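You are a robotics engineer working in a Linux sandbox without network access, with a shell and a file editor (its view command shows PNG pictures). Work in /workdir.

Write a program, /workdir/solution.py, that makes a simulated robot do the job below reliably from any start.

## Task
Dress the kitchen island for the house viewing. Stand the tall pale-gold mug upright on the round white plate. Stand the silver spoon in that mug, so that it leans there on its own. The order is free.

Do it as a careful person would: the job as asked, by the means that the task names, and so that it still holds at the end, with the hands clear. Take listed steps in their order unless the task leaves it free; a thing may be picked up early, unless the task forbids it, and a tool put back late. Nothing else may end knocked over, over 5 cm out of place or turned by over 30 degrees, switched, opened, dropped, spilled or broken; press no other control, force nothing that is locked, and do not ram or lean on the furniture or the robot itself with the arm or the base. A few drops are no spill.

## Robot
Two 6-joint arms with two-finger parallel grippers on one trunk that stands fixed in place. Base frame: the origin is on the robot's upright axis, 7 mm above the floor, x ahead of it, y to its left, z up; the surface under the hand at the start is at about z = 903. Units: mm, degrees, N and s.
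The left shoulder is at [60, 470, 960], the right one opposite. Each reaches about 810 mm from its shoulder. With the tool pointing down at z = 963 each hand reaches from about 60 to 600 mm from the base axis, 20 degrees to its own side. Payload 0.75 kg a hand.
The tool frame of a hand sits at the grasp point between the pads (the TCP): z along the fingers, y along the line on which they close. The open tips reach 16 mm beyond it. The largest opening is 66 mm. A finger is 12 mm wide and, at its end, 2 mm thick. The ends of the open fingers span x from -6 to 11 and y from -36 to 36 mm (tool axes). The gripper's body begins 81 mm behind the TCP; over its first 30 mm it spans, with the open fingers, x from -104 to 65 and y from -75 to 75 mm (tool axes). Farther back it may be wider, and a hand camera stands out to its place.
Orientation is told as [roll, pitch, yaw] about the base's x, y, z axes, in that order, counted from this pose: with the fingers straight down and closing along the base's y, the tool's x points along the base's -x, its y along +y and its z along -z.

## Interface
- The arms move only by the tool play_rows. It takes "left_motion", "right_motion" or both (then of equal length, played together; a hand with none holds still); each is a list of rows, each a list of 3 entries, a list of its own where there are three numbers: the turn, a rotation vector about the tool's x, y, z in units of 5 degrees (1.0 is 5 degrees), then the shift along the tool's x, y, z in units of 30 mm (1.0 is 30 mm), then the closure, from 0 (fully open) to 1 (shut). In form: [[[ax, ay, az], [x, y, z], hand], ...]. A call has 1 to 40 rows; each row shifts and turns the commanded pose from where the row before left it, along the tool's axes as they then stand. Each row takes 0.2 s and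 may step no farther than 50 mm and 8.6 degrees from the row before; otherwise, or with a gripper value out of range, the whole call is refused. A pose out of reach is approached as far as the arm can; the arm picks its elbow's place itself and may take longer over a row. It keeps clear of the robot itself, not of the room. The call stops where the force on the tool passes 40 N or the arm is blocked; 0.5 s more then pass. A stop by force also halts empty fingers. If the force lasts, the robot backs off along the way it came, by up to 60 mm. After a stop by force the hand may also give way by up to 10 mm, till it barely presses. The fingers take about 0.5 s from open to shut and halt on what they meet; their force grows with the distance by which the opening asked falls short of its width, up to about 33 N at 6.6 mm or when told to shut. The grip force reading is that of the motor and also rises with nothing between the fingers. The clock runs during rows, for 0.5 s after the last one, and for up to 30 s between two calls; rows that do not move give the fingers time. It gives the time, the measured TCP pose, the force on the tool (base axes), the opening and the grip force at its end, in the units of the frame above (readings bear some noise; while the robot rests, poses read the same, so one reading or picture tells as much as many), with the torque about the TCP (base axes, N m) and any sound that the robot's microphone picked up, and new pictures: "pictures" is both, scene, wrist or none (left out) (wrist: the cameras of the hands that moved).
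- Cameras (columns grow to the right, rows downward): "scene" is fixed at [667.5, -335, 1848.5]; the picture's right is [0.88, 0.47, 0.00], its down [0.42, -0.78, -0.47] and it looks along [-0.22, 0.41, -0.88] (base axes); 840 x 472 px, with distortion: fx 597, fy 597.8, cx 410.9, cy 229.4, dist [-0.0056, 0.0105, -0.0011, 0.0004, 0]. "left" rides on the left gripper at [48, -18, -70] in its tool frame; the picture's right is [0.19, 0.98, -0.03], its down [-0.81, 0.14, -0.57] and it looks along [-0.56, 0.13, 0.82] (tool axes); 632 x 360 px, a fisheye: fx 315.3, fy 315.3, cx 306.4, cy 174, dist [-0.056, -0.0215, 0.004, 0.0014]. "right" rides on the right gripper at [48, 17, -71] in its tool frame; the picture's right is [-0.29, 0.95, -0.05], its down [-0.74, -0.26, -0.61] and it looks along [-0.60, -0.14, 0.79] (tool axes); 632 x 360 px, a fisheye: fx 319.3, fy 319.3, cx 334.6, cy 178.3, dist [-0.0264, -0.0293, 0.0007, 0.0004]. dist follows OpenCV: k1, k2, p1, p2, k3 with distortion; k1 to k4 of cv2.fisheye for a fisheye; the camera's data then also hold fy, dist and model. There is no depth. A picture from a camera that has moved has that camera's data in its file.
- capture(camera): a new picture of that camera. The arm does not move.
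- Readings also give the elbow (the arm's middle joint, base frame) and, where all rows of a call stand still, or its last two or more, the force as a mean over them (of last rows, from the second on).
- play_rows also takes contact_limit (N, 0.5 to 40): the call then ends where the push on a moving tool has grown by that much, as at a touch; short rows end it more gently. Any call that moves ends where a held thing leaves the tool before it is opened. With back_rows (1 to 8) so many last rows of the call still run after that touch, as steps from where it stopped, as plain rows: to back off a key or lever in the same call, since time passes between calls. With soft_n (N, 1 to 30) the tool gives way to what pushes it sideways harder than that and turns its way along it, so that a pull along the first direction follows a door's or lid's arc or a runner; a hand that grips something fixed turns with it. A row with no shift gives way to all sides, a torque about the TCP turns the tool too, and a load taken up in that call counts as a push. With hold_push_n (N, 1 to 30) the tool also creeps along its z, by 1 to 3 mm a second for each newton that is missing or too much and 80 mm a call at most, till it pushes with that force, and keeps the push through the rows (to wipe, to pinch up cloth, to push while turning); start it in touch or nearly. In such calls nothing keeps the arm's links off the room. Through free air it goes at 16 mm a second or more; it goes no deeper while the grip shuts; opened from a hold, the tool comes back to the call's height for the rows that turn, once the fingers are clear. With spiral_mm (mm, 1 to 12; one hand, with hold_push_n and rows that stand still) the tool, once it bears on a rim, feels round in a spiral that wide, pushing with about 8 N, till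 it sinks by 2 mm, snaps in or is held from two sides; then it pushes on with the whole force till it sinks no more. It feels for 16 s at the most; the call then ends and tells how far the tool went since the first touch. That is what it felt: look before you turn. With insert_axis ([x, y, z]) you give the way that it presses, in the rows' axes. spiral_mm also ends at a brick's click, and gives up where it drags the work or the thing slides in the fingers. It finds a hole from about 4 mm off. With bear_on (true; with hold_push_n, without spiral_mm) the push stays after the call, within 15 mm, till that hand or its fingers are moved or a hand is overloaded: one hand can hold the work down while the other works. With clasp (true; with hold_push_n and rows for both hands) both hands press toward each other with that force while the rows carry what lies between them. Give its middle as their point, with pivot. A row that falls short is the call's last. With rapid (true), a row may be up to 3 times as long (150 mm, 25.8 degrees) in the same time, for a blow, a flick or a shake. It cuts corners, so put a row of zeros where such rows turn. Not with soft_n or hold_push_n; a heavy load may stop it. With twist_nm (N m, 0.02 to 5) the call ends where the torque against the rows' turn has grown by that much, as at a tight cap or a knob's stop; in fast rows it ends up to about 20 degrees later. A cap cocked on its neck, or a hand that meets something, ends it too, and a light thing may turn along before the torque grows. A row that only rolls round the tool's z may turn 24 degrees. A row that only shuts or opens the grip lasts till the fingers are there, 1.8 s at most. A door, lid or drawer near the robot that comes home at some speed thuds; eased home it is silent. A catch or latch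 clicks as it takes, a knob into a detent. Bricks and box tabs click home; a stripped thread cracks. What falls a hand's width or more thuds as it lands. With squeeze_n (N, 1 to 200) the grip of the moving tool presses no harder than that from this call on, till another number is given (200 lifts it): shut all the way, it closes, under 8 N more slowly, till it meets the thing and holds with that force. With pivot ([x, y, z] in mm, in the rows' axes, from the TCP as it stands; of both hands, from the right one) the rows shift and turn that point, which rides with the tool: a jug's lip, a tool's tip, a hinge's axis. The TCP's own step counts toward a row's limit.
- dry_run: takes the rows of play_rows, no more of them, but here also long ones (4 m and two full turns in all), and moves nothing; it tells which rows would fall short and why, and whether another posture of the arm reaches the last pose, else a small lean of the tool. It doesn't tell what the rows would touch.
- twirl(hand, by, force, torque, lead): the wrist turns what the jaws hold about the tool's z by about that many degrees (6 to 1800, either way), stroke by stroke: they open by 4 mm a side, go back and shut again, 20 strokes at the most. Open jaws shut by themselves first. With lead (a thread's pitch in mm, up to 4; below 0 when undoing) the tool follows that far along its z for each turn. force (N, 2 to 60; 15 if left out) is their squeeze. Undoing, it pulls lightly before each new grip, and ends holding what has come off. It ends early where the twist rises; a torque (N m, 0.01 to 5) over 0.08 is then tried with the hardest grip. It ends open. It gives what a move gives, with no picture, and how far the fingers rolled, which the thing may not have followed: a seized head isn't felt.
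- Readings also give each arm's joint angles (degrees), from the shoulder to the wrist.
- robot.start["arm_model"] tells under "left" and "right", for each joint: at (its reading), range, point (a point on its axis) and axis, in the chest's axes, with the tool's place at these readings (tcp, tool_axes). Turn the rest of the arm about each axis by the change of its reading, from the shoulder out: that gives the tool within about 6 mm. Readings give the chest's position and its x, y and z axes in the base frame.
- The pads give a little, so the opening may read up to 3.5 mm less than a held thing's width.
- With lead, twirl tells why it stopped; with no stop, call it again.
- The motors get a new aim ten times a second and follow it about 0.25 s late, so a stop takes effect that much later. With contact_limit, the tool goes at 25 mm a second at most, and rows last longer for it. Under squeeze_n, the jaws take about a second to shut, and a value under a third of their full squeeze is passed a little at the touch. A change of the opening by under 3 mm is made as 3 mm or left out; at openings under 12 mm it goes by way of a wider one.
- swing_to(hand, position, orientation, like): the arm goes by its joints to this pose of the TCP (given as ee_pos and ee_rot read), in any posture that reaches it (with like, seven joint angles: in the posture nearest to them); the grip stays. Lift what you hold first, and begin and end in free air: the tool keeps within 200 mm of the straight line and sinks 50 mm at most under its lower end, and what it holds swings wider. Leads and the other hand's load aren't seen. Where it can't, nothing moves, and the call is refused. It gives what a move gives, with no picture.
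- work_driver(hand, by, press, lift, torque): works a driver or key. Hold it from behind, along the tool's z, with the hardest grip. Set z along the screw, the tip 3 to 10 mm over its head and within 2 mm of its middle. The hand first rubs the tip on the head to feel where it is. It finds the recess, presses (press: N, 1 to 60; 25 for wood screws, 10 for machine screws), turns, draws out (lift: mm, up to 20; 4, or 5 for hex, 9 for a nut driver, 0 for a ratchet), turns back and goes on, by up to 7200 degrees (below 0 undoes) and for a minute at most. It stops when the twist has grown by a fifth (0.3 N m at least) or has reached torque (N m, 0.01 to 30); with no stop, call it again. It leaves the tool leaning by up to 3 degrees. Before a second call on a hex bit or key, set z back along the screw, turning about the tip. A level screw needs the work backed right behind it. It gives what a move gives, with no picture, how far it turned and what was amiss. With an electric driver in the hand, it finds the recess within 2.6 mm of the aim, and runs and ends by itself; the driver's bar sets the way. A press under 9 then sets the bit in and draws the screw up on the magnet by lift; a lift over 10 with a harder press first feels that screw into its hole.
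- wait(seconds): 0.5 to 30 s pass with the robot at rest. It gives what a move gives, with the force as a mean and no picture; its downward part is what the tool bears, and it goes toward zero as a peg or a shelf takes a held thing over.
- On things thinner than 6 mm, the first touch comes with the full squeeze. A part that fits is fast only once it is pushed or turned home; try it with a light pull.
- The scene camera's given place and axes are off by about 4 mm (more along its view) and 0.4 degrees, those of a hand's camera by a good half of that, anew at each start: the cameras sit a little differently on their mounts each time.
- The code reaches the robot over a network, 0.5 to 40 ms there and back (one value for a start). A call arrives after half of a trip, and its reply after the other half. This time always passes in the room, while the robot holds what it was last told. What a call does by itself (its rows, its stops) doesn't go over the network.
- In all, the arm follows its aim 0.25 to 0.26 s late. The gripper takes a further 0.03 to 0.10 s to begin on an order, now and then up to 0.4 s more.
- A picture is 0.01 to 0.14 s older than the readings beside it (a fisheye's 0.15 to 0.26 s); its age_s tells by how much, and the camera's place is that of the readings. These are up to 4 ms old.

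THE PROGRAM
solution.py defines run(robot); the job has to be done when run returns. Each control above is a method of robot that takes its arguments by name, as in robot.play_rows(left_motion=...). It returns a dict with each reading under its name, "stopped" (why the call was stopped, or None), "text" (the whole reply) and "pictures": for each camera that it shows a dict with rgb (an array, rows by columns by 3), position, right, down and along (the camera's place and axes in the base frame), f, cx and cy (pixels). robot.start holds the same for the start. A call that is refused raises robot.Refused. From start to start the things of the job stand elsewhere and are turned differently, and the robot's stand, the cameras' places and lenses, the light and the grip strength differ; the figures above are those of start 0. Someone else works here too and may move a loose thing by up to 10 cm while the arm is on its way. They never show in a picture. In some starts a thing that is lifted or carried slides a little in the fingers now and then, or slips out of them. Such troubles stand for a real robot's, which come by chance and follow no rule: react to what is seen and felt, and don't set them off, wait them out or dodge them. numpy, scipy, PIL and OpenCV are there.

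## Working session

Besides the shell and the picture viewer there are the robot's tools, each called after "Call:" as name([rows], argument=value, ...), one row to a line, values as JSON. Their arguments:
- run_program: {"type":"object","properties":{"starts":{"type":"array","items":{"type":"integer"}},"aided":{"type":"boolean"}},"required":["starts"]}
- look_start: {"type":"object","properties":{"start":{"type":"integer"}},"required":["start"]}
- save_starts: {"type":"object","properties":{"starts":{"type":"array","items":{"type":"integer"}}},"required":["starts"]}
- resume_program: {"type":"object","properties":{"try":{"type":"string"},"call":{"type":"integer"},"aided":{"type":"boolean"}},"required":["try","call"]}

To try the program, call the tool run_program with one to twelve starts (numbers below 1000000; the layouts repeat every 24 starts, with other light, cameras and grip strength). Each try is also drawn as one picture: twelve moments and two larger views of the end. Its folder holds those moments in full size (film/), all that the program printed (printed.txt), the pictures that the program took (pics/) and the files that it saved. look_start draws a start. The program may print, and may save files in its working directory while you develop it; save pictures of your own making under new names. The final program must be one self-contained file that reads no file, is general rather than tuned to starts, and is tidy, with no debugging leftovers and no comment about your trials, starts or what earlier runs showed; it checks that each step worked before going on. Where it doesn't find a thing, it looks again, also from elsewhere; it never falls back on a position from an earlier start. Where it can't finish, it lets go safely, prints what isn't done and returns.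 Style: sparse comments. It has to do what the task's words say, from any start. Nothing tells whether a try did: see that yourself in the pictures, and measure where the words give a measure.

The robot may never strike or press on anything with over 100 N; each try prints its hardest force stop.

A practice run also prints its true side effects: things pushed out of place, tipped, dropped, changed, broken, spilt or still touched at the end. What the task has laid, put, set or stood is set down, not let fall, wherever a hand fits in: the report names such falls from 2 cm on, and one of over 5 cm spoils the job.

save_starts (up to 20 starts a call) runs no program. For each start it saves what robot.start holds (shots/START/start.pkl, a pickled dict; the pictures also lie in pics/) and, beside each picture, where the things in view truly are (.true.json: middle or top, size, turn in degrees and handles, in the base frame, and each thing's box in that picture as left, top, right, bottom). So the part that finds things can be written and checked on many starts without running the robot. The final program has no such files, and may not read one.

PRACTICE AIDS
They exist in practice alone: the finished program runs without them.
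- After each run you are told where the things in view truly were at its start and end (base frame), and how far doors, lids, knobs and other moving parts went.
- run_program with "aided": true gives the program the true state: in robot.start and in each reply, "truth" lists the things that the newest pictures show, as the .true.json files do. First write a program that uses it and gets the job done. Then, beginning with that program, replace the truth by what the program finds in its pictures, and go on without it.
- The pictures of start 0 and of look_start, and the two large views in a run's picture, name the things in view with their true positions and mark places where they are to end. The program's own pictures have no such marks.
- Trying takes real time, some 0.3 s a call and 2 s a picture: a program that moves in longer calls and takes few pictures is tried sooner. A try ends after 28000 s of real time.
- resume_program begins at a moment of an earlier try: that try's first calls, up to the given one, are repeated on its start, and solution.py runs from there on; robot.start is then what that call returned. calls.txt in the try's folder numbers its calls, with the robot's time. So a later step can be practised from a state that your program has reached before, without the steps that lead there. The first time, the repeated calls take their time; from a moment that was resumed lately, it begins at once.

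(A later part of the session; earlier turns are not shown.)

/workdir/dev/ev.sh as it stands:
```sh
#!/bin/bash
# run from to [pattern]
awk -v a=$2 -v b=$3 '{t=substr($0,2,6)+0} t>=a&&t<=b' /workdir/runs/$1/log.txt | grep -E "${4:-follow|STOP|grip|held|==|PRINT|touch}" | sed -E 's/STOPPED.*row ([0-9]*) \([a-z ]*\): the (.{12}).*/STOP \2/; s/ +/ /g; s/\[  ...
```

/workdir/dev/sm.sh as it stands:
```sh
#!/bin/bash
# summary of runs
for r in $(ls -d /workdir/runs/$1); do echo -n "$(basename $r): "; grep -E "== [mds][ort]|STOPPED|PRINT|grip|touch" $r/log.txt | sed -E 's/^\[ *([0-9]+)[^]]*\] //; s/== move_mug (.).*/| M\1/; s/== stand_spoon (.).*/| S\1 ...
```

```bash
cd /workdir && cat dev/a_geom.py; ls; ls runs 2>/dev/null | tail -20
```

```text
"""Stand the mug on the plate and the spoon in the mug. Units: mm and degrees."""
import copy
from contextlib import suppress
from itertools import chain, product

import cv2
import numpy as np
from scipy.spatial import cKDTree
from scipy.spatial.transform import Rotation

HANDS = ("left", "right")
SIDE = {"left": 1, "right": -1}
UP = np.array([0.0, 0.0, 1.0])
TOOL_DOWN = np.diag([-1.0, 1.0, -1.0])
UPPER_ARM, FOREARM, HAND, CRANK = 305.94, 300.0, 200.0, 11.31
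FULL_OPENING = 66.0


class Setback(Exception):
    """A step did not work; the scene has to be looked at afresh."""


class Impasse(Setback):
    """No step can be taken as things are."""


class Strain(Setback):
    """A stop by force with a nearly straight arm, where the joints' friction reads as a push."""


def best(options):
    """Of tuples that begin with a score, the highest."""
    return max(options, key=lambda option: option[0])


# ---------------------------------------------------------------- geometry

def unit(v):
    v = np.asarray(v, float)
    return v / (np.linalg.norm(v, axis=-1, keepdims=True) + 1e-12)


def wrap(a):
    return (a + 180.0) % 360.0 - 180.0


def heading(a):
    a = np.radians(a)
    return np.stack([np.cos(a), np.sin(a), 0 * a], -1)


def bearing(v):
    return np.degrees(np.arctan2(v[1], v[0]))


def rot_z(a):
    c, s = np.cos(np.radians(a)), np.sin(np.radians(a))
    return np.array([[c, -s, 0], [s, c, 0], [0, 0, 1]])


def rot_y(a):
    c, s = np.cos(np.radians(a)), np.sin(np.radians(a))
    return np.array([[c, 0, s], [0, 1, 0], [-s, 0, c]])


def rot(v):
    return cv2.Rodrigues(np.radians(np.asarray(v, float)))[0]


def rotvec(R):
    return Rotation.from_matrix(R).as_rotvec(degrees=True)


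def aim(azimuth, pitch):
    """Tool axes with the fingers pointing along azimuth, pitch below level."""
    return rot_z(azimuth) @ rot_y(90 + pitch)


def compose(a, b):
    return a[0] + a[1] @ b[0], a[1] @ b[1]


def inverted(pose):
    return -pose[0] @ pose[1], pose[1].T


def shifted(pose, shift):
    return pose[0] + shift, pose[1]


def raised(pose, height):
    return shifted(pose, height * UP)


def between(a, b, share):
    return a[0] + share * (b[0] - a[0]), rot(share * rotvec(b[1] @ a[1].T)) @ a[1]


def apart(a, b):
    """Distance between two poses, with a degree counted as 3 mm."""
    return max(np.linalg.norm(b[0] - a[0]), 3 * np.linalg.norm(rotvec(b[1] @ a[1].T)))


def shoulder(hand):
    return np.array([60.0, 470.0 * SIDE[hand], 960.0])


def elbow(hand, q):
    return shoulder(hand) + UPPER_ARM * (rot_z(q[0]) @ rot_y(q[1] + CRANK))[:, 2]


def forward(hand, q):
    F = rot_z(q[0]) @ rot_y(q[1] + q[2])
    R = F @ rot_z(q[3]) @ rot_y(q[4]) @ rot_z(q[5])
    return elbow(hand, q) + FOREARM * F[:, 2] + HAND * R[:, 2], R


def inverse(hand, p, R):
    """Joint angles, signed as the right arm's; a pose too far off gives a straight arm."""
    w = p - HAND * R[:, 2] - shoulder(hand)
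    d = np.linalg.norm(w)
    lift, bend = np.degrees(np.arccos(np.clip(
        [(UPPER_ARM ** 2 + d * d - FOREARM ** 2) / (2 * UPPER_ARM * d),
         (d * d - UPPER_ARM ** 2 - FOREARM ** 2) / (2 * UPPER_ARM * FOREARM)], -1, 1)))
    q = [bearing(w), np.degrees(np.arccos(w[2] / d)) - lift - CRANK, bend + CRANK]
    W = (rot_z(q[0]) @ rot_y(q[1] + q[2])).T @ R
    return np.array(q + [bearing(W[:, 2]), np.degrees(np.arccos(np.clip(W[2, 2], -1, 1))),
                         bearing([-W[2, 0], W[2, 1]])])


def box(xs, ys, zs, n=3):
    axes = [np.linspace(lo, hi, n) for lo, hi in (xs, ys, zs)]
    return np.stack(np.meshgrid(*axes), -1).reshape(-1, 3)


FINGER_EDGES = np.linspace(box((-1.6, 8), (0, 2.1), (15, 15), 2)[::2],
                           box((-14, 15.1), (3.1, 17), (-20, -20), 2)[::2], 15, axis=1)
FINGER_HULLS = [np.vstack([*FINGER_EDGES, box((-20, 21), (3, 19), (-62, -40))]),
                np.vstack([box((-11, 18), (12, 22), (-45, -27)), box((-11, 18), (8, 27), (-40, -32))]),
                box((-3, 21), (3, 31), (-66, -42))]
HAND_HULLS = [box((-35, 35), (-75, 75), (-111, -62), 4), box((30, 65), (-35, 35), (-111, -62)),
              box((-135, -35), (-35, 35), (-150, -75), 4), box((-40, 40), (-40, 40), (-235, -111), 4)]


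def on_both_fingers(points, opening):
    return [(points + [0, opening / 2, 0]) * [1, side, 1] for side in (1, -1)]


def finger_hulls(opening):
    return [hull for part in FINGER_HULLS for hull in on_both_fingers(part, opening)]


def arm_hulls(hand, p, R, opening):
    """Point clouds whose convex hulls cover the fingers, the hand and the two long links."""
    hulls = [p + h @ R.T for h in finger_hulls(opening) + HAND_HULLS]
    joints = [p - HAND * R[:, 2], elbow(hand, inverse(hand, p, R)), shoulder(hand)]
    girth = box((-30, 30), (-30, 30), (-30, 30), 2)
    return hulls + [(np.linspace(a, b, 7)[:, None] + girth).reshape(-1, 3)
                    for a, b in zip(joints, joints[1:])]


dev
old
pics
runs
shots
solution.py
start0
041_start21
041_start3
042_start3
043_start100
043_start101
043_start102
043_start104
043_start105
043_start96
043_start97
043_start98
044_start3
045_start104
045_start106
045_start107
045_start108
045_start109
045_start110
045_start111
045_start112
```

```bash
cd /workdir && dev/sm.sh '04[35]*'; cat dev/b_vision.py
```

```text
043_start100: | Ml t85 <the mug moved> | Ml t85 w5.3 h1 t0 | Sr h3 w8.4 t0 | Ml t0 w9.5 h0 t0 <Done.> 
043_start101: | Ml t0 w9.4 h2 t0 | Mr t0 w9.0 h-4 t0 | Sr h3 w8.6 t0 <Done.> 
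043_start102: | Ml t85 <the mug moved> | Ml t85 w6.7 h-7 t8 | Ml t0 w9.4 h1 t0 | Sr h-0 w8.5 t0 | Ml t0 w9.5 h-0 t0 <Done.> 
043_start104: | Ml t0 w9.2 h4 t0 | Mr t0 w9.0 h2 t0 | Sr t0 <the spoon moved> | Sr h0 w8.8 t0 <a pose is out of the right hand's reach> | Sr h1 w8.8 t0 <the spoon cannot be brought over the mug> | Sr h0 w8.8 t0 <the spoon cannot be brought over the mug> | Sr h1 w8.8 t0 <the spoon cannot be brought over the mug> | Sr h0 w8.8 t0 <a pose is out of the right hand's reach> | Sr h0 w8.8 t0 <the spoon cannot be brought over the mug> | Sr h2 w8.3 t0 <the spoon cannot be brought over the mug> | Sr h8 w1.4 t0 <the spoon cannot be brought over the mug> | Sr h6 w8.5 t0 <Done.> 
043_start105: | Ml t85 <the mug moved> | Ml t85 w7.0 h1 t0 | Ml t0 w10.1 h0 t0 | Mr t0 w10.1 h-0 t0 | Sr h11 w9.6 t0 <Done.> 
043_start96: | Ml t1 <the mug moved> | Ml t0 w10.2 h-6 t0 | Sr h6 w9.8 t0 | Ml <a pose is out of the left hand's reach> | Ml t0 w10.2 h-3 t0 <Done.> 
043_start97: | Ml t0 w9.4 h1 t0 | Sr h13 w9.0 t0 | Ml t0 w9.4 h0 t0 <Done.> 
043_start98: | Ml t85 <the mug moved> | D1l h5 w9.4 t85 | Ml t85 w5.5 h-0 t0 | Ml t0 w9.6 h-2 t0 | Mr t0 w9.6 h0 t0 | Sr h1 w8.4 t0 <Done.> 
045_start104: | Ml t1 <the mug moved> | Ml t0 w9.2 h1 t0 | Mr t0 w9.0 h-4 t0 | Sr h2 w8.8 t0 <Done.> 
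045_start106: | Ml t0 <the mug moved> | Ml t0 <the mug moved> | Ml t0 w9.0 h1 t0 | Mr t0 w9.0 h-1 t0 | Sr h11 w9.0 t0 <Done.> 
045_start107: | Ml t0 <the mug moved> | Ml t0 w9.4 h-2 t0 | Mr t0 w9.4 STOP r held thing left the tool t85 <r held > | Mr t85 w5.4 12xSTOP40 t85 <r force> | Mr t85 w5.0 4xSTOP40 STOP r held thing left the tool t85 STOP40 STOP44 STOP46 <r held > | Mr t85 w5.4 STOP r held thing left the tool; t85 <r held t> | Mr t85 w5.4 STOP40 t85 <the right hand does not get to its place> | Mr t85 w5.8 STOP r held thing left the tool; t85 <r held t> | Mr t85 w5.8 11xSTOP40 STOP42 STOP40 STOP r held thing left the tool t85 <the mug does not get to its place> | Mr t85 w5.4 10xSTOP40 STOP r held thing left the tool t85 <the mug does not get to its place> | Mr t85 w5.4 h4 t0 | Ml <a pose is out of the left hand's reach> | Ml t0 w9.4 h-0 t0 | Mr t0 w9.4 h-10 t0 | Sr h6 w8.6 t4 <Done.> 
045_start108: | Ml t0 w9.2 h-1 t0 | Sr h5 w8.0 t0 <Done.> 
045_start109: | Ml t0 w10.0 t0 <the plate is not to be seen> | Ml t85 <the mug moved> | D1l h6 w10.0 t85 | Ml t85 w7.0 h1 t0 | Sl STOP40 h-1 w1.9 t0 <Done.> 
045_start110: | Ml t0 w9.7 h0 t0 | Mr t0 w9.7 4xSTOP40 h-2 t0 | Sr h-0 w9.7 t0 <Done.> 
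045_start111: | Ml t0 w9.4 h-0 t0 | Sr h5 w8.5 t0 <Done.> 
045_start112: | Ml t0 w10.3 18xSTOP40 t9 <l force o> | Mr t6 w10.3 STOP r arm was blocked; the comm 6xSTOP40 t10 <r arm wa> | Mr t79 w5.3 h0 t0 | Mr t0 w10.3 2xSTOP40 h0 t0 | Sr h-0 w9.3 t0 <Done.> 
# ------------------------------------------------- shapes, at nominal size

RING = heading(np.arange(0, 360, 10.0))
MUG_HEIGHT, MUG_RIM, MUG_FOOT, MUG_FLOOR = 153.0, 43.7, 29.6, 7.0
MUG_HANDLE = np.array([(39.2, 48.9), (45, 50.8), (52.5, 55), (62.3, 63.9), (70.2, 76.6), (74.3, 92.1),
                       (72.9, 105.8), (66.1, 118.1), (55.3, 124.5), (46.7, 122.5)])
HANDLE_SECTION, HANDLE_YAWS = np.array([4.4, 7.5, 4.4]), np.arange(0, 360, 4.0)
MUG_HULL = np.vstack([RING * MUG_FOOT, RING * MUG_RIM + MUG_HEIGHT * UP, [[79, 0, 92]]])
PLATE_RADIUS, PLATE_HEIGHT, PLATE_FLOOR = 100.0, 19.0, 6.5
# Along the spoon from the middle of its bowl: station, half width, height when lying.
SPOON_SIDE = np.array([(-160, 6.2, 2.5), (-132, 5.9, 3.6), (-104, 4.8, 7.3), (-76, 3.4, 11), (-48, 2.2, 13.6),
                       (-32, 4.5, 14.3), (-24, 13.6, 15.1), (-13, 18.9, 16.2), (0, 20.5, 17.3),
                       (13, 18, 18.4), (24, 12.6, 19.5), (30.5, 7, 20.3), (33.5, 0, 20.6)])
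SPOON_END = np.array([-165.0, 0, 2])
BOWL_MIDDLE, BOWL_RADII = np.array([1.0, 0, 17]), np.array([32.0, 20.5, 15])

# Places in the vector of estimates. A thing has x, y and the five below; a hand, a shift and a turn.
TABLE, MUG, PLATE, SPOON = 0, 1, 8, 15
YAW, SIZE, LIFT, DIP, ROLL = range(2, 7)
ERROR = {"left": slice(22, 28), "right": slice(28, 34)}
UNSEEN = -2000
NAMES = {MUG: "mug", PLATE: "plate", SPOON: "spoon"}
GRIP = {MUG: np.array([74.3, 0, 94.5]), PLATE: np.zeros(3), SPOON: np.array([-101.0, 0, 7.7])}


def frame_of(x, thing):
    """Origin, axes and scale of a thing; it dips and rolls about the point where it is gripped."""
    level, scale = rot_z(x[thing + YAW]), x[thing + SIZE] / 100
    R = level @ rot([x[thing + ROLL], 0, 0]) @ rot_y(x[thing + DIP])
    origin = np.array([x[thing], x[thing + 1], x[TABLE] + x[thing + LIFT]])
    return origin + scale * (level - R) @ GRIP[thing], R, scale


def to_world(x, thing, local):
    origin, R, scale = frame_of(x, thing)
    return origin + scale * np.asarray(local, float) @ R.T


def to_local(x, thing, points):
    origin, R, scale = frame_of(x, thing)
    return (points - origin) @ R / scale


def grip_frame(x, thing):
    return to_world(x, thing, GRIP[thing]), frame_of(x, thing)[1]


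def place_of(x, thing):
    return x[thing:thing + 2].copy()


def off_plate(x, place):
    return np.linalg.norm(place - place_of(x, PLATE))


def fallen(x):
    return frame_of(x, MUG)[1][2, 2] < 0.7


def mug_radius(z):
    return MUG_FOOT + (MUG_RIM - MUG_FOOT) * z / MUG_HEIGHT


def behind_mug(points, eye):
    """Which points (mug's frame) its wall hides from the eye."""
    rays = points[:, None] + unit(eye - points)[:, None] * np.arange(0, 400, 6.0)[:, None]
    z = rays[..., 2]
    inside = np.hypot(rays[..., 0], rays[..., 1]) < mug_radius(z) + 2
    return ((inside[:, 1:] != inside[:, :-1]) & (z[:, 1:] > 0) & (z[:, :-1] < MUG_HEIGHT)).any(1)


def arc(radius, z, angles):
    return heading(angles) * radius + z * UP, heading(angles + 90)


def body_outline(eye):
    facing = bearing(eye)
    half = np.degrees(np.arccos(np.clip(mug_radius(eye[2]) / np.hypot(*eye[:2]), -1, 1)))
    if eye[2] > MUG_HEIGHT:
        parts = [arc(MUG_RIM, MUG_HEIGHT - 1, facing + np.linspace(half + 5, 355 - half, 26)),
                 arc(MUG_RIM - 4, MUG_HEIGHT, facing + np.linspace(-70, 70, 14))]
    else:
        parts = [arc(MUG_RIM - 0.5, MUG_HEIGHT, facing + np.linspace(-half, half, 20) * 0.85)]
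    if eye[2] < 0:
        parts.append(arc(MUG_FOOT - 1, 1, facing + np.linspace(half + 5, 355 - half, 12)))
    if half > 15:
        parts.append(arc(MUG_FOOT - 1, 1, facing + np.linspace(-half, half, 12) * 0.8))
        z = np.linspace(8, MUG_HEIGHT - 8, 16 if half > 45 else 6)[:, None]
        for out in heading(facing + np.array([-half, half])):
            line = out * mug_radius(z) + z * UP
            parts.append((line, unit(np.gradient(line, axis=0))))
    return [np.vstack(column) for column in zip(*parts)]


def handle_outline(eye):
    knots = np.arange(len(MUG_HANDLE))
    r, z = (np.interp(np.arange(0, knots[-1] + 0.1, 0.5), knots, c) for c in MUG_HANDLE.T)
    spine = np.c_[r, 0 * r, z]
    along = unit(np.gradient(spine, axis=0))
    rise = HANDLE_SECTION * unit(HANDLE_SECTION * np.cross(along, eye - spine))
    points, along = np.vstack([spine + rise, spine - rise]), np.vstack([along, along])
    shown = ~behind_mug(points, eye) & (points[:, 0] > mug_radius(points[:, 2]) + 3)
    return points[shown], along[shown]


def spoon_outline(eye):
    knots = np.arange(len(SPOON_SIDE))
    stem, bowl = (np.array([np.interp(np.linspace(*span), knots, c) for c in SPOON_SIDE.T]).T
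                  for span in ((0, 4, 18), (5, knots[-1] - 0.3, 13)))
    sight = unit((eye - BOWL_MIDDLE) / BOWL_RADII)
    across = unit(np.cross(sight, UP))
    belly = heading(np.linspace(25, 155, 10))[:, :2] @ [across, np.cross(sight, across)]
    lines = [stem, stem * [1, -1, 1], np.vstack([bowl, bowl[::-1] * [1, -1, 1]]),
             BOWL_MIDDLE + BOWL_RADII * belly, SPOON_END + np.linspace([0, -3, 0], [0, 3, 0], 5)]
    return np.vstack(lines), np.vstack([unit(np.gradient(line, axis=0)) for line in lines])


def outline(x, thing, eye, handle=True):
    """Points and tangents, in the thing's frame, of the edges that show from the eye."""
    eye_at_mug = to_local(x, MUG, eye)
    if thing == MUG:
        parts = [body_outline(eye_at_mug)] + ([handle_outline(eye_at_mug)] if handle else [])
        return [np.vstack(column) for column in zip(*parts)]
    if thing == PLATE:
        points, along = arc(PLATE_RADIUS, PLATE_HEIGHT, np.arange(0, 360, 6.0))
    else:
        points, along = spoon_outline(to_local(x, SPOON, eye))
    shown = ~behind_mug(to_local(x, MUG, to_world(x, thing, points)), eye_at_mug)
    return points[shown], along[shown]


# ---------------------------------------------------------------- pictures

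def sample(image, uv):
    uv = np.asarray(uv, np.float32)
    flat = uv.reshape(-1, uv.shape[-2], 2)
    out = cv2.remap(image, flat[..., 0], flat[..., 1], cv2.INTER_LINEAR)
    return out.reshape(uv.shape[:-1] + image.shape[2:])


def edge_tensor(lab):
    """Per pixel: the colour gradient's power, and its direction as a doubled angle."""
    gx, gy = (cv2.Sobel(lab, cv2.CV_32F, *d, scale=1 / 8) for d in ((1, 0), (0, 1)))
    return np.dstack([(gx * gx + gy * gy).sum(2), (gx * gx - gy * gy).sum(2), 2 * (gx * gy).sum(2)])


def doubled(normal):
    nx, ny = normal[..., 0], normal[..., 1]
    return np.stack([nx * nx - ny * ny, 2 * nx * ny], -1)


def level_grid(z):
    return np.stack(np.meshgrid(np.arange(200, 1000, 2.0), np.arange(-850, 1000, 2.0), [z]), -1)[:, :, 0]


class View:
    """One picture with its camera, its edges, and the parts of it that the robot leaves free."""

    def __init__(self, name, picture, arms, x):
        self.name, self.lens = name, picture
        self.position = np.array(picture["position"], float)
        self.axes = np.array([picture[k] for k in ("right", "down", "along")], float)
        self.pivot = arms[name][0] if name in arms else None
        lab = cv2.cvtColor(np.float32(picture["rgb"]) / 255, cv2.COLOR_RGB2Lab)
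        self.lab = cv2.GaussianBlur(lab * np.float32([1, 1.4, 1.4]), (0, 0), 0.8)
        self.free = np.zeros(lab.shape[:2], np.float32)
        self.free[3:-3, 3:-3] = 1
        if name in arms:
            v, u = np.indices(lab.shape[:2])
            self.free[np.hypot(u - picture["cx"], v - picture["cy"]) > 0.92 * picture["f"]] = 0
        for hand, (p, R, opening) in arms.items():
            error = x[ERROR[hand]]
            hulls = arm_hulls(hand, p + error[:3], rot(error[3:]) @ R, opening)
            for hull in hulls[:2 * len(FINGER_HULLS)] if hand == name else hulls:
                self.cover(self.free, x, hull)
        self.free = cv2.erode(self.free, np.ones((7, 7)))
        self.tensor = edge_tensor(self.lab)
        self.grain = float(np.clip(4 * np.median(self.tensor[..., 0]), 0.35, 3.0))
        field = self.tensor[..., 1:] * (self.free / (self.tensor[..., 0] + self.grain))[..., None]
        self.field = cv2.GaussianBlur(field, (0, 0), 1.2 if self.pivot is None else 2.0)

    def cover(self, mask, x, hull):
        eye, axes = self.camera(x)
        hull = hull[unit(hull - eye) @ axes[2] > (0.5 if self.pivot is None else 0.05)]
        if len(hull) > 2:
            cv2.fillConvexPoly(mask, cv2.convexHull(np.int32(self.project(x, hull).round())), 0)

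    def without_rims(self, x):
        view = copy.copy(self)
        view.free = self.free.copy()
        for thing, radius, z in ((MUG, MUG_RIM - 2, MUG_HEIGHT), (PLATE, PLATE_RADIUS, PLATE_HEIGHT)):
            uv = self.project(x, to_world(x, thing, RING * radius + z * UP))
            width = 4 + 2.5 * np.ptp(uv, axis=0).max() / radius
            cv2.polylines(view.free, [np.int32(uv.round())], True, 0, int(min(width, 12)))
        view.field = self.field * view.free[..., None]
        return view

    def camera(self, x):
        if self.pivot is None:
            return self.position, self.axes
        error = x[ERROR[self.name]]
        E = rot(error[3:])
        return self.pivot + error[:3] + E @ (self.position - self.pivot), self.axes @ E.T

    def project(self, x, points):
        eye, axes = self.camera(x)
        a, b, depth = np.moveaxis((points - eye) @ axes.T, -1, 0)
        k = self.lens["dist"]
        if self.lens["model"] == "fisheye":
            r = np.hypot(a, b) + 1e-9
            t = np.arctan2(r, depth)
            s = np.minimum(t, 1.2) ** 2
            gain = t * (1 + s * (k[0] + s * (k[1] + s * (k[2] + s * k[3])))) / r
            u, v = a * gain, b * gain
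        else:
            a, b = a / np.maximum(depth, 1), b / np.maximum(depth, 1)
            s = np.minimum(a * a + b * b, 1.0)
            gain = 1 + s * (k[0] + s * (k[1] + s * k[4]))
            u = a * gain + 2 * k[2] * a * b + k[3] * (s + 2 * a * a)
            v = b * gain + 2 * k[3] * a * b + k[2] * (s + 2 * b * b)
        return np.stack([self.lens["f"] * u + self.lens["cx"], self.lens["fy"] * v + self.lens["cy"]], -1)

    def trace(self, x, thing, handle=True):
        """A thing's outline: its own points, their pixels and the normals there."""
        local, along = outline(x, thing, self.camera(x)[0], handle)
        uv = self.project(x, to_world(x, thing, local))
        tangent = unit(self.project(x, to_world(x, thing, local + along)) - uv)
        return local, uv, tangent[:, ::-1] * [-1, 1]

    def nearest_edges(self, uv, normal, reach, darker_outside=False):
        """Along each normal: the offset of the likeliest edge, and how well it fits (0 to 1)."""
        steps = np.arange(-2.5 * reach - 1, 2.5 * reach + 1.1, 0.25)
        where = uv[:, None] + steps[:, None] * normal[:, None]
        tensor = sample(self.tensor, where)
        across = (tensor[..., 1:] * doubled(normal)[:, None]).sum(2)
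        power = cv2.GaussianBlur(tensor[..., 0] + across, (7, 1), 1.5)
        crest = (power >= np.roll(power, 1, 1)) & (power > np.roll(power, -1, 1))
        crest[:, [0, -1]] = False
        if darker_outside:
            crest &= np.gradient(sample(self.lab, where)[..., 0], axis=1) < 0
        fit = np.maximum(across, 0) / (tensor[..., 0] + self.grain) * crest * sample(self.free, where)
        fit *= np.exp(-0.5 * (steps / reach) ** 2)
        peak = (fit * np.maximum(power, 0) ** 0.15).argmax(1)
        return steps[peak], fit[np.arange(len(uv)), peak]

    def clutter(self, x):
        """Share of the lying spoon's surroundings that is not plain."""
        stations = np.linspace(-190, 50, 25)
        around = np.vstack([np.c_[stations, 0 * stations + side, 0 * stations] for side in (-45, -32, 32, 45)])
        uv = self.project(x, to_world(x, SPOON, around))
        colours = sample(self.lab, uv)
        odd = np.linalg.norm(colours - np.median(colours, 0), axis=1) > 14
        return np.mean((odd | (sample(self.tensor, uv)[:, 0] > 6 * self.grain)) * sample(self.free, uv))

    def yellow_bars(self, x):
        """Middle and direction of the yellow patches that are about as large as a mug on its side."""
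        grid = level_grid(x[TABLE] + MUG_RIM)
        uv = self.project(x, grid)
        centre, radius = (place_of(x, MUG), 450) if x[MUG] > UNSEEN + 1 else (place_of(x, PLATE), 800)
        near = (np.linalg.norm(grid[..., :2] - centre, axis=2) < radius) & (sample(self.free, uv) > 0.5)
        if not near.any():
            return
        yellow = sample(self.lab, uv)[..., 2]
        for excess in (7, 14):
            patches = np.uint8(near & (yellow > np.percentile(yellow[near], 40) + excess))
            _, labels, stats, _ = cv2.connectedComponentsWithStats(cv2.erode(patches, np.ones((9, 9))))
            for label in np.flatnonzero((stats[:, 4] > 600) & (stats[:, 4] < 6000)):
                points = grid[labels == label][:, :2]
                yield points.mean(0), bearing(np.linalg.eigh(np.cov(points.T))[1][:, 1])

    def candidates(self, x, thing, count=4):
        """Likely places of a thing, from the picture laid flat at the height of its rim."""
        grid = level_grid(x[TABLE] + {MUG: MUG_HEIGHT * x[MUG + SIZE] / 100, PLATE: PLATE_HEIGHT, SPOON: 12}[thing])
        uv, free = self.project(x, grid), self.free
        if thing == SPOON:
            free = self.without_rims(x).free
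            self.cover(free, x, to_world(x, MUG, np.vstack([RING * 38, RING * 50 + MUG_HEIGHT * UP])))
        tensor = edge_tensor(sample(self.lab, uv))
        tensor *= (sample(free, uv) / (tensor[..., 0] + 2 * self.grain))[..., None]
        offsets = np.dstack(np.meshgrid(*[np.arange(-126, 127, 2.0)] * 2))
        r = np.linalg.norm(offsets, axis=2)
        if thing == SPOON:
            bowl, around = r < 20, (r > 42) & (r < 62)
            score = cv2.filter2D(tensor[..., 0], -1, bowl / bowl.sum() - around / around.sum())
        else:
            score = 0
            for radius in np.arange(34, 50, 3) if thing == MUG else np.arange(84, 122, 3):
                ring = np.exp(-0.5 * ((r - radius) / 1.5) ** 2)
                kernel = doubled(unit(offsets)) * (ring / ring.sum())[..., None]
                score = np.maximum(score, sum(cv2.filter2D(tensor[..., i + 1], -1, kernel[..., i])
                                              for i in (0, 1)))
        places = []
        for _ in range(count):
            row, column = np.unravel_index(score.argmax(), score.shape)
            places.append(grid[row, column, :2])
            cv2.circle(score, (int(column), int(row)), 15, -1, -1)
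        return places


def mount_offset(picture, p, R, opening):
    """How far a hand's camera sits from its stated place (tool axes), from its view of the fingers."""
    view, lines = View("fingers", picture, {}, None), []
    for edges in on_both_fingers(FINGER_EDGES, opening):
        uv = view.project(None, p + edges @ R.T)
        du, dv = (uv[:, -1] - uv[:, 0]).mean(0)
        lines.extend(edges[np.argsort(uv[:, -1] @ [-dv, du])[[0, -1]]])
    offset = np.zeros(3)
    for span in (7, 1.5):
        offsets = offset + box(*[(-span, span)] * 3, 15)
        uv = view.project(None, p + (np.array(lines) - offsets[:, None, None]) @ R.T)
        score = -(sample(view.field, uv) * doubled(unit(np.gradient(uv, axis=2)))).sum(3).mean((1, 2))
        offset = offsets[score.argmax()]
    return offset if score.max() > 0.5 else np.zeros(3)


class Belief:
    """Estimates of the things and of the hands' pose errors, with their covariance."""

    HAND_SPREAD = np.array([9, 9, 9, 3.2, 3.2, 3.2])

    def __init__(self, x=None, cov=None):
        if x is None:
            x = np.r_[908, np.tile([UNSEEN, 0, 0, 96, 0, 0, 0], 3), np.zeros(12)]
            cov = np.diag(np.r_[8, np.tile([1, 1, 1, 6, 0.1, 0.1, 0.1], 3), np.tile(self.HAND_SPREAD, 2)] ** 2)
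            x[SPOON + SIZE] -= 2.7
            cov[MUG + SIZE, SPOON + SIZE] = cov[SPOON + SIZE, MUG + SIZE] = 34
        self.x, self.cov, self.score, self.evidence = x.astype(float), cov.copy(), 0.0, 0.0

    def copy(self):
        return Belief(self.x, self.cov)

    def reset(self, index, values, spreads):
        index = np.arange(index, index + len(values))
        self.x[index] = values
        self.cov[index, :] = self.cov[:, index] = 0
        self.cov[index, index] = np.square(spreads)
        return self

    def loosen(self, index, spreads):
        index = np.arange(index, index + len(spreads))
        self.cov[index, index] += np.square(spreads)
        return self

    def spread(self, index):
        return np.sqrt(self.cov[index, index])

    def forget(self, hand):
        self.reset(ERROR[hand].start, np.zeros(6), self.HAND_SPREAD)

    def drift(self, hand, distance):
        """The farther a hand has moved, the less is known about its error."""
        keep = np.ones(len(self.x))
        keep[ERROR[hand]] = np.exp(-distance / 2500)
        self.cov *= np.outer(keep, keep)
        self.loosen(ERROR[hand].start, self.HAND_SPREAD * np.sqrt(1 - keep[ERROR[hand]] ** 2))

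    def put(self, thing, frame, shift, turn, tilt):
        """A copy with the thing's grip frame there, and that much doubt about it."""
        yaw, roll, dip = Rotation.from_matrix(frame[1]).as_euler("ZXY", degrees=True)
        x, y, z = frame[0] - rot_z(yaw) @ GRIP[thing] * self.x[thing + SIZE] / 100
        result = self.copy().reset(thing, [x, y, yaw], [shift, shift, turn])
        return result.reset(thing + LIFT, [z - self.x[TABLE], dip, roll], [shift, tilt, tilt])

    def jacobian(self, view, thing, local, x):
        active = [TABLE] + [i for i in range(thing, thing + 7) if self.spread(i) > 0.11]
        active += range(len(x))[ERROR[view.name]] if view.name in ERROR else []
        uv = view.project(x, to_world(x, thing, local))
        J = np.zeros(uv.shape + x.shape)
        for i in active:
            y = x.copy()
            y[i] += 0.05
            J[..., i] = (view.project(y, to_world(y, thing, local)) - uv) / 0.05
        return J

    def refined(self, view, thing, x, handle=True):
        """The belief after snapping the outline, from x on, to the picture's edges."""
        prior, result = np.linalg.inv(self.cov), self.copy()
        blur = 1.0 if view.pivot is None else 1.5
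        for reach in blur * np.array([4, 3, 2.5, 2, 1.5, 1.5, 1.2]):
            local, uv, normal = view.trace(x, thing, handle)
            if len(uv) < 15:
                return self.copy()
            offset, fit = view.nearest_edges(uv, normal, reach, thing == PLATE)
            J = np.einsum("nk,nki->ni", normal, self.jacobian(view, thing, local, x))
            weighted = J.T * fit / (1.8 * blur) ** 2
            result.cov = np.linalg.inv(prior + weighted @ J)
            x = x + result.cov @ (weighted @ offset - prior @ (x - self.x))
        surprise = (x - self.x) @ prior @ (x - self.x)
        shown = max(sample(view.free, uv).sum(), 0.45 * len(uv), 25)
        result.x, result.score = x, fit.sum() / shown - 0.004 * surprise
        result.evidence = (result.score - 0.35) * shown
        return result

    def matched(self, view, thing, handle=True, shapes=40):
        """The best belief from a search of the picture as wide as the present doubt."""
        local, uv, _ = view.trace(self.x, thing, handle)
        if len(uv) < 15 or sample(view.free, uv).sum() < 8:
            return self.copy()
        middle = np.average(local, 0, sample(view.free, uv) + 1e-3)[None]
        if self.spread(thing + YAW) > 30:
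            middle[0, :2] = 0
        J = self.jacobian(view, thing, middle, self.x)[0]
        doubt = J @ self.cov @ J.T + np.eye(2)
        gain = self.cov @ J.T @ np.linalg.inv(doubt)
        pitch = 2.0 if view.pivot is None else 3.0
        spans = np.minimum(np.ceil(3.3 * np.sqrt(np.diag(doubt)) / pitch), 35)
        shifts = pitch * np.stack(np.meshgrid(*[np.arange(-n, n + 1) for n in spans]), -1).reshape(-1, 2)
        penalty = 0.006 * ((shifts @ np.linalg.inv(doubt)) * shifts).sum(1)
        draws = np.random.default_rng(0).standard_normal((shapes, len(self.x)))
        draws = draws @ np.linalg.cholesky(self.cov - gain @ J @ self.cov + 1e-6 * np.eye(len(self.x))).T
        draws[0] = 0
        if self.spread(thing + YAW) > 30:
            draws[:, thing + YAW] = np.linspace(-180, 180, shapes, endpoint=False)
        found = []
        for x in self.x + draws:
            _, uv, normal = view.trace(x, thing, handle)
            if len(uv) >= 15:
                field = sample(view.field, np.float32(uv) + np.float32(shifts[:, None]))
                score = field.reshape(len(shifts), -1) @ np.float32(doubled(normal).ravel()) / len(uv) - penalty
                found.append((score.max(), x + gain @ shifts[score.argmax()]))
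        found.sort(key=lambda item: -item[0])
        return best_of(self.refined(view, thing, x, handle) for _, x in found[:6])

    def discovered(self, view, thing):
        """The best belief from a search of the whole picture, wherever the thing was before."""
        tries = []
        for place in view.candidates(self.x, thing):
            guess = self.copy().reset(thing, [*place, 0], [7, 7, 1 if thing == PLATE else 200])
            guess.reset(thing + LIFT, [0, 0, 0], [0.5, 1, 4] if thing == SPOON else [0.1] * 3)
            if thing != PLATE and off_plate(self.x, place) < PLATE_RADIUS + 20:
                tilt = 1 if off_plate(self.x, place) < 25 else 4
                guess.loosen(thing + LIFT, [tilt] * 3).x[thing + LIFT] = PLATE_FLOOR
            tries.append(guess.matched(view, thing, False, 180 if thing == SPOON else 10))
            if thing == SPOON:
                tries[-1].score -= 0.5 * view.clutter(tries[-1].x)
            if self.x[thing] > UNSEEN + 1:
                tries[-1].score -= max(np.linalg.norm(place - place_of(self.x, thing)) - 300, 0) / 1500
        return best_of(tries).with_handle(view) if thing == MUG else best_of(tries)

    def with_mug_fallen(self, view):
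        """The best belief in which the mug lies on its side, with the handle on the island."""
        tries, scale = [self.copy()], self.x[MUG + SIZE] / 100
        for place, direction in view.yellow_bars(self.x):
            middle = np.append(place, self.x[TABLE] + scale * mug_radius(MUG_HEIGHT / 2))
            for turn, roll in product((0, 180), (63, -63)):
                R = rot_z(direction + turn) @ rot_y(84.7) @ rot_z(roll)
                frame = middle + scale * R @ (GRIP[MUG] - MUG_HEIGHT / 2 * UP), R
                tries.append(self.put(MUG, frame, 3, 12, 3).loosen(MUG, [15, 15]).matched(view, MUG))
        return max(tries, key=lambda belief: belief.evidence)

    def with_spoon_in_mug(self, view):
        """The best belief in which the spoon leans on the mug's rim."""
        rim = to_world(self.x, MUG, MUG_HEIGHT * UP)
        radius = (MUG_RIM - 7) * self.x[MUG + SIZE] / 100
        view, tries = view.without_rims(self.x), []
        for yaw, twist in product(range(0, 360, 10), range(0, 360, 60)):
            R = rot_z(yaw) @ rot_y(70) @ rot([twist, 0, 0]) @ rot_y(6)
            guess = self.put(SPOON, (rim - radius * heading(yaw) + R @ [21, 0, 3.5], R), 3, 0.1, 4)
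            tries.append(guess.refined(view, SPOON, guess.x))
        return best_of(tries)

    def handle_votes(self, view):
        """For each of HANDLE_YAWS, how much the picture speaks for the mug's handle being there."""
        votes = []
        for yaw in HANDLE_YAWS:
            x = self.x.copy()
            x[MUG + YAW] = yaw
            body = len(view.trace(x, MUG, False)[0])
            _, uv, normal = view.trace(x, MUG)
            fit = view.nearest_edges(uv, normal, 1.5 if view.pivot is None else 2.5)[1]
            votes.append((fit - 0.35 * sample(view.free, uv))[body:].sum())
        return np.array(votes)

    def with_handle(self, view, other_votes=0):
        """Turn the mug's handle to where the pictures show it, else to where it would be hidden."""
        own = self.handle_votes(view)
        votes = own + other_votes
        odds = np.exp(1.5 * (votes - votes.max()))
        yaw = bearing(odds @ heading(HANDLE_YAWS))
        spread = np.sqrt(np.average(wrap(HANDLE_YAWS - yaw) ** 2, weights=odds))
        result = self.copy().reset(MUG + YAW, [yaw], [spread + 5])
        if own[votes.argmax()] > 4:
            result = result.refined(view, MUG, result.x)
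        result.score = self.score
        return result


def best_of(beliefs):
    return max(beliefs, key=lambda belief: belief.score)
```

```bash
cd /workdir && grep -E "==|PRINT" runs/045_start107/log.txt | cut -c1-170 | grep -v survey; grep -E "==|PRINT" runs/045_start109/log.txt | cut -c1-170| grep -v survey
```

```text
[  19.5 #7] == move_mug left [514.9  70.9 127.   91.4   0. ]
[  47.0 #14] PRINT Setback: the mug is not where it was
[  73.8 #20] == move_mug left [479.9 105.9 132.   91.6   0. ]
[ 178.4 #58] == move_mug right [ 673.5 -134.   104.5   91.5    6.5]
[ 230.8 #76] PRINT Setback: stopped in row 16 (right hand): the held thing left the tool; the commanded pose is now the measured one
[ 249.8 #81] == move_mug right [444.9   0.9  67.1  92.7   0. ]
[ 346.2 #110] PRINT Setback: stopped in row 10 (right hand): the force on the tool passed its limit at 40 N (the readings are from after the stop); the commanded pose is 
[ 362.0 #113] == move_mug right [479.9  70.9  81.6  93.6   0. ]
[ 495.7 #150] PRINT Setback: stopped in row 24 (right hand): the held thing left the tool; the commanded pose is now the measured one
[ 542.0 #157] == move_mug right [479.9  35.9  75.3  94.1   0. ]
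[ 608.4 #179] PRINT Setback: stopped in row 4 (right hand): the held thing left the tool; the commanded pose is now the measured one
[ 623.6 #182] == move_mug right [514.9  35.9  75.6  94.3   0. ]
[ 750.8 #213] PRINT Setback: the right hand does not get to its place
[ 765.2 #216] == move_mug right [479.9  35.9  75.2  94.3   0. ]
[ 819.8 #237] PRINT Setback: stopped in row 4 (right hand): the held thing left the tool; the commanded pose is now the measured one
[ 833.8 #240] == move_mug right [514.9   0.9  70.5  94.4   0. ]
[1004.2 #285] PRINT Setback: the mug does not get to its place
[1048.3 #292] == move_mug right [514.9  35.9  73.3  94.    0. ]
[1194.8 #333] PRINT Setback: the mug does not get to its place
[1232.2 #339] == move_mug right [444.9 -34.1  64.5  94.1   0. ]
[1382.2 #385] == move_mug left [444.9 -34.1 109.3  93.6   0. ]
[1385.1 #386] PRINT Setback: a pose is out of the left hand's reach
[1416.7 #394] == move_mug left [444.9 -34.1 109.3  93.3   0. ]
[1513.9 #429] == move_mug right [ 675.  -130.8  107.7   92.8    6.5]
[1615.2 #471] == stand_spoon right
[1763.9 #518] PRINT Done.
[  18.1 #7] == move_mug left [707.9 446.5  72.  101.8   6.5]
[  77.1 #29] PRINT Setback: the plate is not to be seen
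[  89.2 #33] == move_mug left [705.9 448.8  72.  101.5   6.5]
[ 109.7 #40] PRINT Setback: the mug is not where it was
[ 135.5 #48] == drag 1 left (array([-0.6,  9.5,  4.3]), array([[-0. ,  1. ,  0.1],
[ 179.5 #66] == move_mug left [705.  450.4 134.2 101.    6.5]
[ 260.7 #102] == stand_spoon left
[ 429.1 #150] PRINT Done.
```

```bash
cd /workdir && dev/ev.sh 045_start107 205 347 | cut -c1-200
```

```text
[206 #68] grip right 31 31 0 mug[472 121 978] y137 t0 z905
[208 #69] r [410 133 998] miss [1 0 -0] [-0 -0 -0] F [-5 -15 3] w 31 q [65 37 68 -68 15 69] mug[472 121 978] y137 t0 z905
[212 #71] r [426 150 998] miss [0 -0 -0] [0 0 -0] F [-7 -19 2] w 31 q [64 42 59 -56 17 57] mug[472 121 978] y137 t0 z905
[213 #72] grip right 0 9 33 mug[472 122 978] y136 t0 z905
[218 #73] r [426 150 1037] miss [-1 0 -1] [-0 0 -0] F [0 1 -11] w 9 q [64 41 54 -42 22 42] mug[467 124 1012] y136 t4 z935
[218 #74] STOP held thing l
[224 #75] grip right 31 31 0 mug[545 160 933] y4 t85 z866
[230 #76] r [385 36 1054] miss [-2 -0 16] [1 -1 0] F [7 15 -2] w 31 q [66 15 93 -90 21 94] mug[545 160 933] y4 t85 z866
[230 #76] PRINT Setback: stopped in row 16 (right hand): the held thing left the tool; the commanded pose is now the measured one
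[230 #76] == survey
[240 #78] l [270 690 1150.] miss [0 0 3] [1 -1 -0] F [1 -0 3] w 65 q [49 -15 88 -4 95 23]
[249 #80] r [270 -690 1150.] miss [6 -6 -9] [2 -1 1] F [4 -3 -3] w 65 q [-50 -12 88 7 95 -26]
[249 #81] == move_mug right [444 0 67 92 0]
[261 #82] r [489 -33 1022] miss [-12 10 11] [1 -0 2] F [-4 -5 2] w 65 q [37 21 94 105 31 -18]
[269 #83] l [229 176 1156] miss [-2 -0 -11] [2 0 0] F [4 -10 9] w 65 q [-65 -20 98 8 74 -15]
[272 #85] r [508 17 1006] miss [-0 -0 -1] [-0 0 0] F [-12 -12 0] w 65 q [40 33 77 88 27 -1]
[274 #87] r [523 52 995] miss [-0 0 -0] [0 0 0] F [-14 -13 2] w 65 q [42 41 65 80 25 8]
[276 #89] grip right 31 31 0 mug[545 160 933] y4 t85 z866
[280 #90] r [531 73 988] miss [1 0 1] [-0 -0 -0] F [-15 -15 3] w 31 q [43 46 57 72 24 16] mug[545 160 933] y4 t85 z866
[286 #92] r [540 92 982] miss [-0 0 -0] [-0 -0 -0] F [-17 -15 3] w 31 q [44 51 48 65 24 24] mug[545 160 933] y4 t85 z866
[288 #93] grip right 0 5 33 mug[545 160 934] y2 t83 z864
[293 #94] r [540 92 1020] miss [-1 1 -14] [-0 0 0] F [8 7 -15] w 5 q [44 51 44 55 27 35] mug[543 156 951] y1 t77 z875
12x[293 #95] STOP force on the
[332 #107] r [539 93 982] miss [1 -0 8] [1 0 -0] F [5 3 1] w 5 q [44 51 48 65 23 25] mug[548 156 938] y0 t80 z865
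[333 #108] grip right 31 31 0 mug[546 155 933] y1 t85 z866
[346 #110] r [497 -4 1017] miss [-0 0 19] [1 -0 -0] F [13 12 -4] w 31 q [40 26 84 94 25 -6] mug[539 143 933] y-7 t85 z866
[346 #110] PRINT Setback: stopped in row 10 (right hand): the force on the tool passed its limit at 40 N (the readings are from after the stop); the commanded pose is now the measured one
[346 #110] == survey
```

```bash
cd /workdir && dev/ev.sh 045_start109 40 112 . | cut -c1-220
```

```text
[40 #17] l [479 720 1013] miss [0 -0 -0] [-0 -0 0] F [-10 -8 -0] w 31 q [47 2 122 -99 36 120] mug[482 663 990] y95 t0 z912
[41 #18] grip left 0 10 32 mug[482 663 990] y95 t0 z912
[44 #19] l [479 720 1052] miss [-0 1 -7] [0 0 -0] F [1 -0 -13] w 10 q [47 0 118 -88 36 108] mug[479 665 1018] y94 t2 z939
[45 #20] l [479 720 1052] miss [-0 1 -0] [0 0 0] F [-0 1 -12] w 10 q [47 -1 118 -88 35 107] mug[479 664 1026] y95 t1 z948
[48 #21] l [540 671 1052] miss [0 0 -0] [-0 0 -0] F [-11 -6 -3] w 10 q [36 2 112 -87 31 103] mug[534 613 1027] y89 t1 z949
[51 #22] l [601 621 1052] miss [-0 -0 -1] [0 -0 0] F [-14 -5 -6] w 10 q [27 8 105 -86 28 101] mug[588 563 1025] y83 t1 z946
[54 #23] l [663 570 1052] miss [-1 -0 0] [0 0 0] F [-17 -6 -4] w 10 q [19 16 92 -77 27 90] mug[641 513 1025] y77 t2 z946
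[56 #24] l [724 520 1052] miss [0 0 0] [0 0 -0] F [-19 -4 -5] w 10 q [13 27 76 -67 29 78] mug[696 465 1023] y71 t2 z944
[56 #25] view 6 scene sight mug[696 465 1023] y71 t2 z944
2x[56 #25] fit plate 0 NO [707 447 -0 108 0 0 0] tab 911 err [17 -0 -0 1] hand 
[56 #25] fit plate -0.18 NO [262 -215 0 108 0 0 0] tab 908 err [-427 -663 0 2] hand 
[69 #27] l [479 719 1012] miss [1 0 0] [-0 -0 0] F [0 5 4] w 10 q [47 2 122 -100 36 120] mug[482 664 990] y95 t0 z912
[72 #28] grip left 31 31 0 mug[482 664 990] y95 t0 z912
[77 #29] l [371 708 1012] miss [0 1 -2] [-0 0 0] F [7 10 -3] w 31 q [63 -9 136 -91 49 121] mug[482 664 990] y95 t0 z912
[77 #29] PRINT Setback: the plate is not to be seen
[77 #29] == survey
[82 #30] l [270 690 1150.] miss [-1 4 1] [0 -0 0] F [-7 -7 -12] w 65 q [49 -14 88 -4 96 24]
[82 #31] view 7 scene survey mug[482 664 990] y95 t0 z912
[82 #31] fit plate 0.98 OK [707 447 -0 108 0 0 0] tab 911 err [17 -0 -0 1] hand 
[82 #31] fit mug 0.69 OK [496 646 95 101 0 0 0] tab 911 err [12 1 0 1] hand 
[89 #32] l [381 572 1149] miss [-2 -2 0] [0 0 0] F [-5 -0 -3] w 65 q [15 -15 91 3 84 -7]
[89 #33] view 8 left look_into_mug mug[482 664 990] y95 t0 z912
[89 #33] fit mug 0.83 OK [496 646 96 101 0 0 0] tab 911 err [12 1 1 1] hand [6 3 -1 0 1 -0]
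[89 #33] fit plate 0.93 OK [706 448 -0 107 0 0 0] tab 911 err [16 0 -0 1] hand [10 -1 -0 0 1 2]
[89 #33] leaning 0.17
[89 #33] fit spoon 0.63 OK [528 341 97 98 0 0 0] tab 912 err [15 1 2 0] hand 
[89 #33] state lies True in False off 288.7
[89 #33] == move_mug left [705 448 72 101 6]
[99 #34] l [344 681 1014] miss [-0 -0 -3] [-1 0 -0] F [0 -4 2] w 65 q [62 -15 142 -89 51 118]
[99 #35] view 9 left expect mug[482 664 990] y95 t0 z912
[99 #35] fit mug 0.83 OK [494 647 95 101 0 0 0] tab 913 err [10 2 0 1] hand [17 -9 -0 -1 -1 -1]
[102 #36] l [396 698 1015] miss [4 -1 4] [0 -0 -0] F [-8 -9 -1] w 65 q [56 -10 134 -92 43 119]
[103 #37] l [396 698 1015] miss [0 -0 -1] [0 -0 0] F [2 -0 2] w 65 q [56 -10 135 -93 43 119]
[103 #38] view 10 left expect mug[459 585 942] y145 t85 z871
[103 #38] fit mug 0.07 NO [494 646 95 101 0 0 0] tab 913 err [19 72 -49 1] hand [17 -7 -2 -1 -1 -2]
[104 #39] grip left 66 65 0 mug[459 585 942] y145 t85 z871
[109 #40] l [287 685 1013] miss [-0 0 0] [-0 -0 0] F [5 11 -2] w 65 q [82 -20 144 -78 64 119]
[109 #40] PRINT Setback: the mug is not where it was
[109 #40] == survey
```

```bash
cd /workdir && ls runs/045_start107 | head -8; ls runs/045_start107 | tail -5; sed -n 93,110p runs/045_start107/calls.txt | cut -c1-250; awk '{t=substr($0,2,6)+0} t>=286&&t<=334' runs/045_start107/log.txt | cut -c1-200; cat dev/x9.py
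```

```text
calls.txt
film
film.png
log.txt
o00.jpg
o01.jpg
o02.jpg
o03.jpg
o99.jpg
pics
printed.txt
solution.py
views.pkl
93 288.5 s play_rows
94 293.9 s play_rows
95 295.6 s play_rows
96 298.1 s play_rows
97 300.6 s play_rows
98 303.6 s play_rows
99 306.8 s play_rows
100 310.0 s play_rows
101 313.3 s play_rows
102 316.4 s play_rows
103 318.7 s play_rows
104 321.9 s play_rows
105 324.9 s play_rows
106 327.4 s play_rows
107 332.0 s play_rows
108 333.7 s play_rows
109 342.2 s play_rows
110 346.2 s play_rows
[ 286.6 #92] follow right 7 [540.1  92.7 982.5] miss [-0.2  0.3 -0.5] [-0.  -0.1 -0.1] F [-17.8 -15.9   3.4] w 31.0 q [44 51 48 65 24 24] mug[545 160 933] y4 t85 z866 spoon[ 513 -222  914] y84 t0 z905
[ 288.5 #93] grip right 0 5.4 33.3 mug[545 160 934] y2 t83 z864 spoon[ 513 -222  914] y84 t0 z905
[ 293.9 #94] follow right 10 [ 540.1   92.7 1020.5] miss [ -1.3   1.5 -14.5] [-0.9  0.3  0.4] F [  8.2   7.8 -15.5] w 5.4 q [44 51 44 55 27 35] mug[543 156 951] y1 t77 z875 spoon[ 513 -222  914] y84 t
[ 293.9 #95] STOPPED stopped in row 5 (right hand): the force on the tool passed its limit at 40 N (the readings are from after the stop); the commanded pose is now the measured one
[ 295.6 #96] STOPPED stopped in row 10 (right hand): the force on the tool passed its limit at 40 N (the readings are from after the stop); the commanded pose is now the measured one
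[ 298.1 #97] STOPPED stopped in row 10 (right hand): the force on the tool passed its limit at 40 N (the readings are from after the stop); the commanded pose is now the measured one
[ 300.6 #98] STOPPED stopped in row 13 (right hand): the force on the tool passed its limit at 40 N (the readings are from after the stop); the commanded pose is now the measured one
[ 303.6 #99] STOPPED stopped in row 14 (right hand): the force on the tool passed its limit at 40 N (the readings are from after the stop); the commanded pose is now the measured one
[ 306.8 #100] STOPPED stopped in row 14 (right hand): the force on the tool passed its limit at 40 N (the readings are from after the stop); the commanded pose is now the measured one
[ 310.0 #101] STOPPED stopped in row 14 (right hand): the force on the tool passed its limit at 40 N (the readings are from after the stop); the commanded pose is now the measured one
[ 313.3 #102] STOPPED stopped in row 13 (right hand): the force on the tool passed its limit at 40 N (the readings are from after the stop); the commanded pose is now the measured one
[ 316.4 #103] STOPPED stopped in row 9 (right hand): the force on the tool passed its limit at 40 N (the readings are from after the stop); the commanded pose is now the measured one
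[ 318.7 #104] STOPPED stopped in row 14 (right hand): the force on the tool passed its limit at 40 N (the readings are from after the stop); the commanded pose is now the measured one
[ 321.9 #105] STOPPED stopped in row 13 (right hand): the force on the tool passed its limit at 40 N (the readings are from after the stop); the commanded pose is now the measured one
[ 324.9 #106] STOPPED stopped in row 10 (right hand): the force on the tool passed its limit at 40 N (the readings are from after the stop); the commanded pose is now the measured one
[ 332.0 #107] follow right 7 [539.8  93.  982. ] miss [ 1.5 -0.2  8.9] [ 1.2  0.4 -0.7] F [5.6 3.8 1.8] w 5.4 q [44 51 48 65 23 25] mug[548 156 938] y0 t80 z865 spoon[ 513 -222  914] y84 t0 z905
[ 333.7 #108] grip right 31.0 31.3 0.1 mug[546 155 933] y1 t85 z866 spoon[ 513 -222  914] y84 t0 z905
V={}
def rocked(path, limit):
    for a, b in zip(path, path[1:]):
        step = wrap(b - a)
        if V['rock'] and b[2] < limit and unit(step[1:3]).prod() < -0.15:
            n = int(abs(step[2]) / V['tooth'] + 1)
            for i in range(n):
                top = a + step * (i + 0.5) / n
                top[1:3] -= abs(step[1:3]) / n / 2
                yield top
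                yield a + step * (i + 1) / n
        else:
            yield b
def steer(self, poses, learn):
    q = inverse(self.hand, *self.reading)
    lag = wrap(q - inverse(self.hand, *self.order)); O=[q-lag]
    for goal in rocked([q] + [np.clip(self.joints(pose), *JOINT_ENDS) for pose in poses], self.rock_below):
        bounds, step = self.lags(goal), wrap(goal - q)
        slow=goal[2] < self.rock_below
        if slow and V['rock']:
            step[1:3] = np.sign(step[1:3].sum())
        lag = np.clip(lag - 12 * step, *bounds)
        for o in ([q-lag] if slow and V['rock'] and abs(q-lag-O[-1]).max()>.5 else [])+[goal-lag]:
            n=int(np.max(abs(o-O[-1])[1:3]/V['rate']))+1 if slow else 1
            O+=list(np.linspace(O[-1],o,n+1)[1:])
        q=goal
    self.play([forward(self.hand, np.clip(o, *JOINT_ENDS)) for o in O[1:]])
    if learn:
        miss = np.clip(wrap(inverse(self.hand, *self.reading) - q), -1.5, 1.5)
        self.learnt = np.clip(self.learnt + np.where(lag == bounds, 1.0, 0.5) * miss, -3, 3)
Arm.steer=steer
def _run(robot):
    V.update(rock=False,rate=[.5,.35],tooth=1.5)
    j=Job(robot); S['job']=j; j.survey(); hand='left'; arm=j.take_arm(hand)
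    hold=mug_grasp(hand,j.x)[1]
    arm.travel(mug_pose(j.x,hold,100,25)); j.take_mug(arm,hold); s=arm.pose
    arm.move(raised(s,70),6,5); q=inverse(hand,*arm.pose); R=aim(q[0],22); z=arm.pose[0][2]
    def at(q3):
        return min(((np.r_[(shoulder(hand)+r*heading(q[0]))[:2],z],R) for r in range(600,800)),key=lambda p: abs(inverse(hand,*p)[2]-q3))
    for q3 in (53,45):
      for rock in (False,True):
        V['rock']=rock; c=at(q3); out=[]; t=j.reply['time_s']
        for dr,dz in ((0,0),(-10,0),(0,12),(0,0),(-8,10),(5,-5),(-30,0)):
            arm.rock_below=60
            g=shifted(c,dr*heading(q[0])+dz*UP); k=sum('STOPPED' in l for l in LOG); f=''
            try: arm.move(g,12,5)
            except Setback as e: f='X'
            F=np.array(j.reply[hand+'_wrist_force'])
            out.append(f"s{sum('STOPPED' in l for l in LOG)-k}e{np.linalg.norm(arm.pose[0]-g[0]):.0f}F{F@heading(q[0]):.0f}{f}")
        print(q3,rock,*out,arm.learnt[:,1:3].ravel(),round(j.reply['time_s']-t))
    with suppress(Setback):
        arm.move(raised(s,40),12,5); arm.touch_down(s,14,6.5); arm.let_go(MUG_OPENING, arm.pose[1] @ hold[1].T @ way_out(hold, 110))
```

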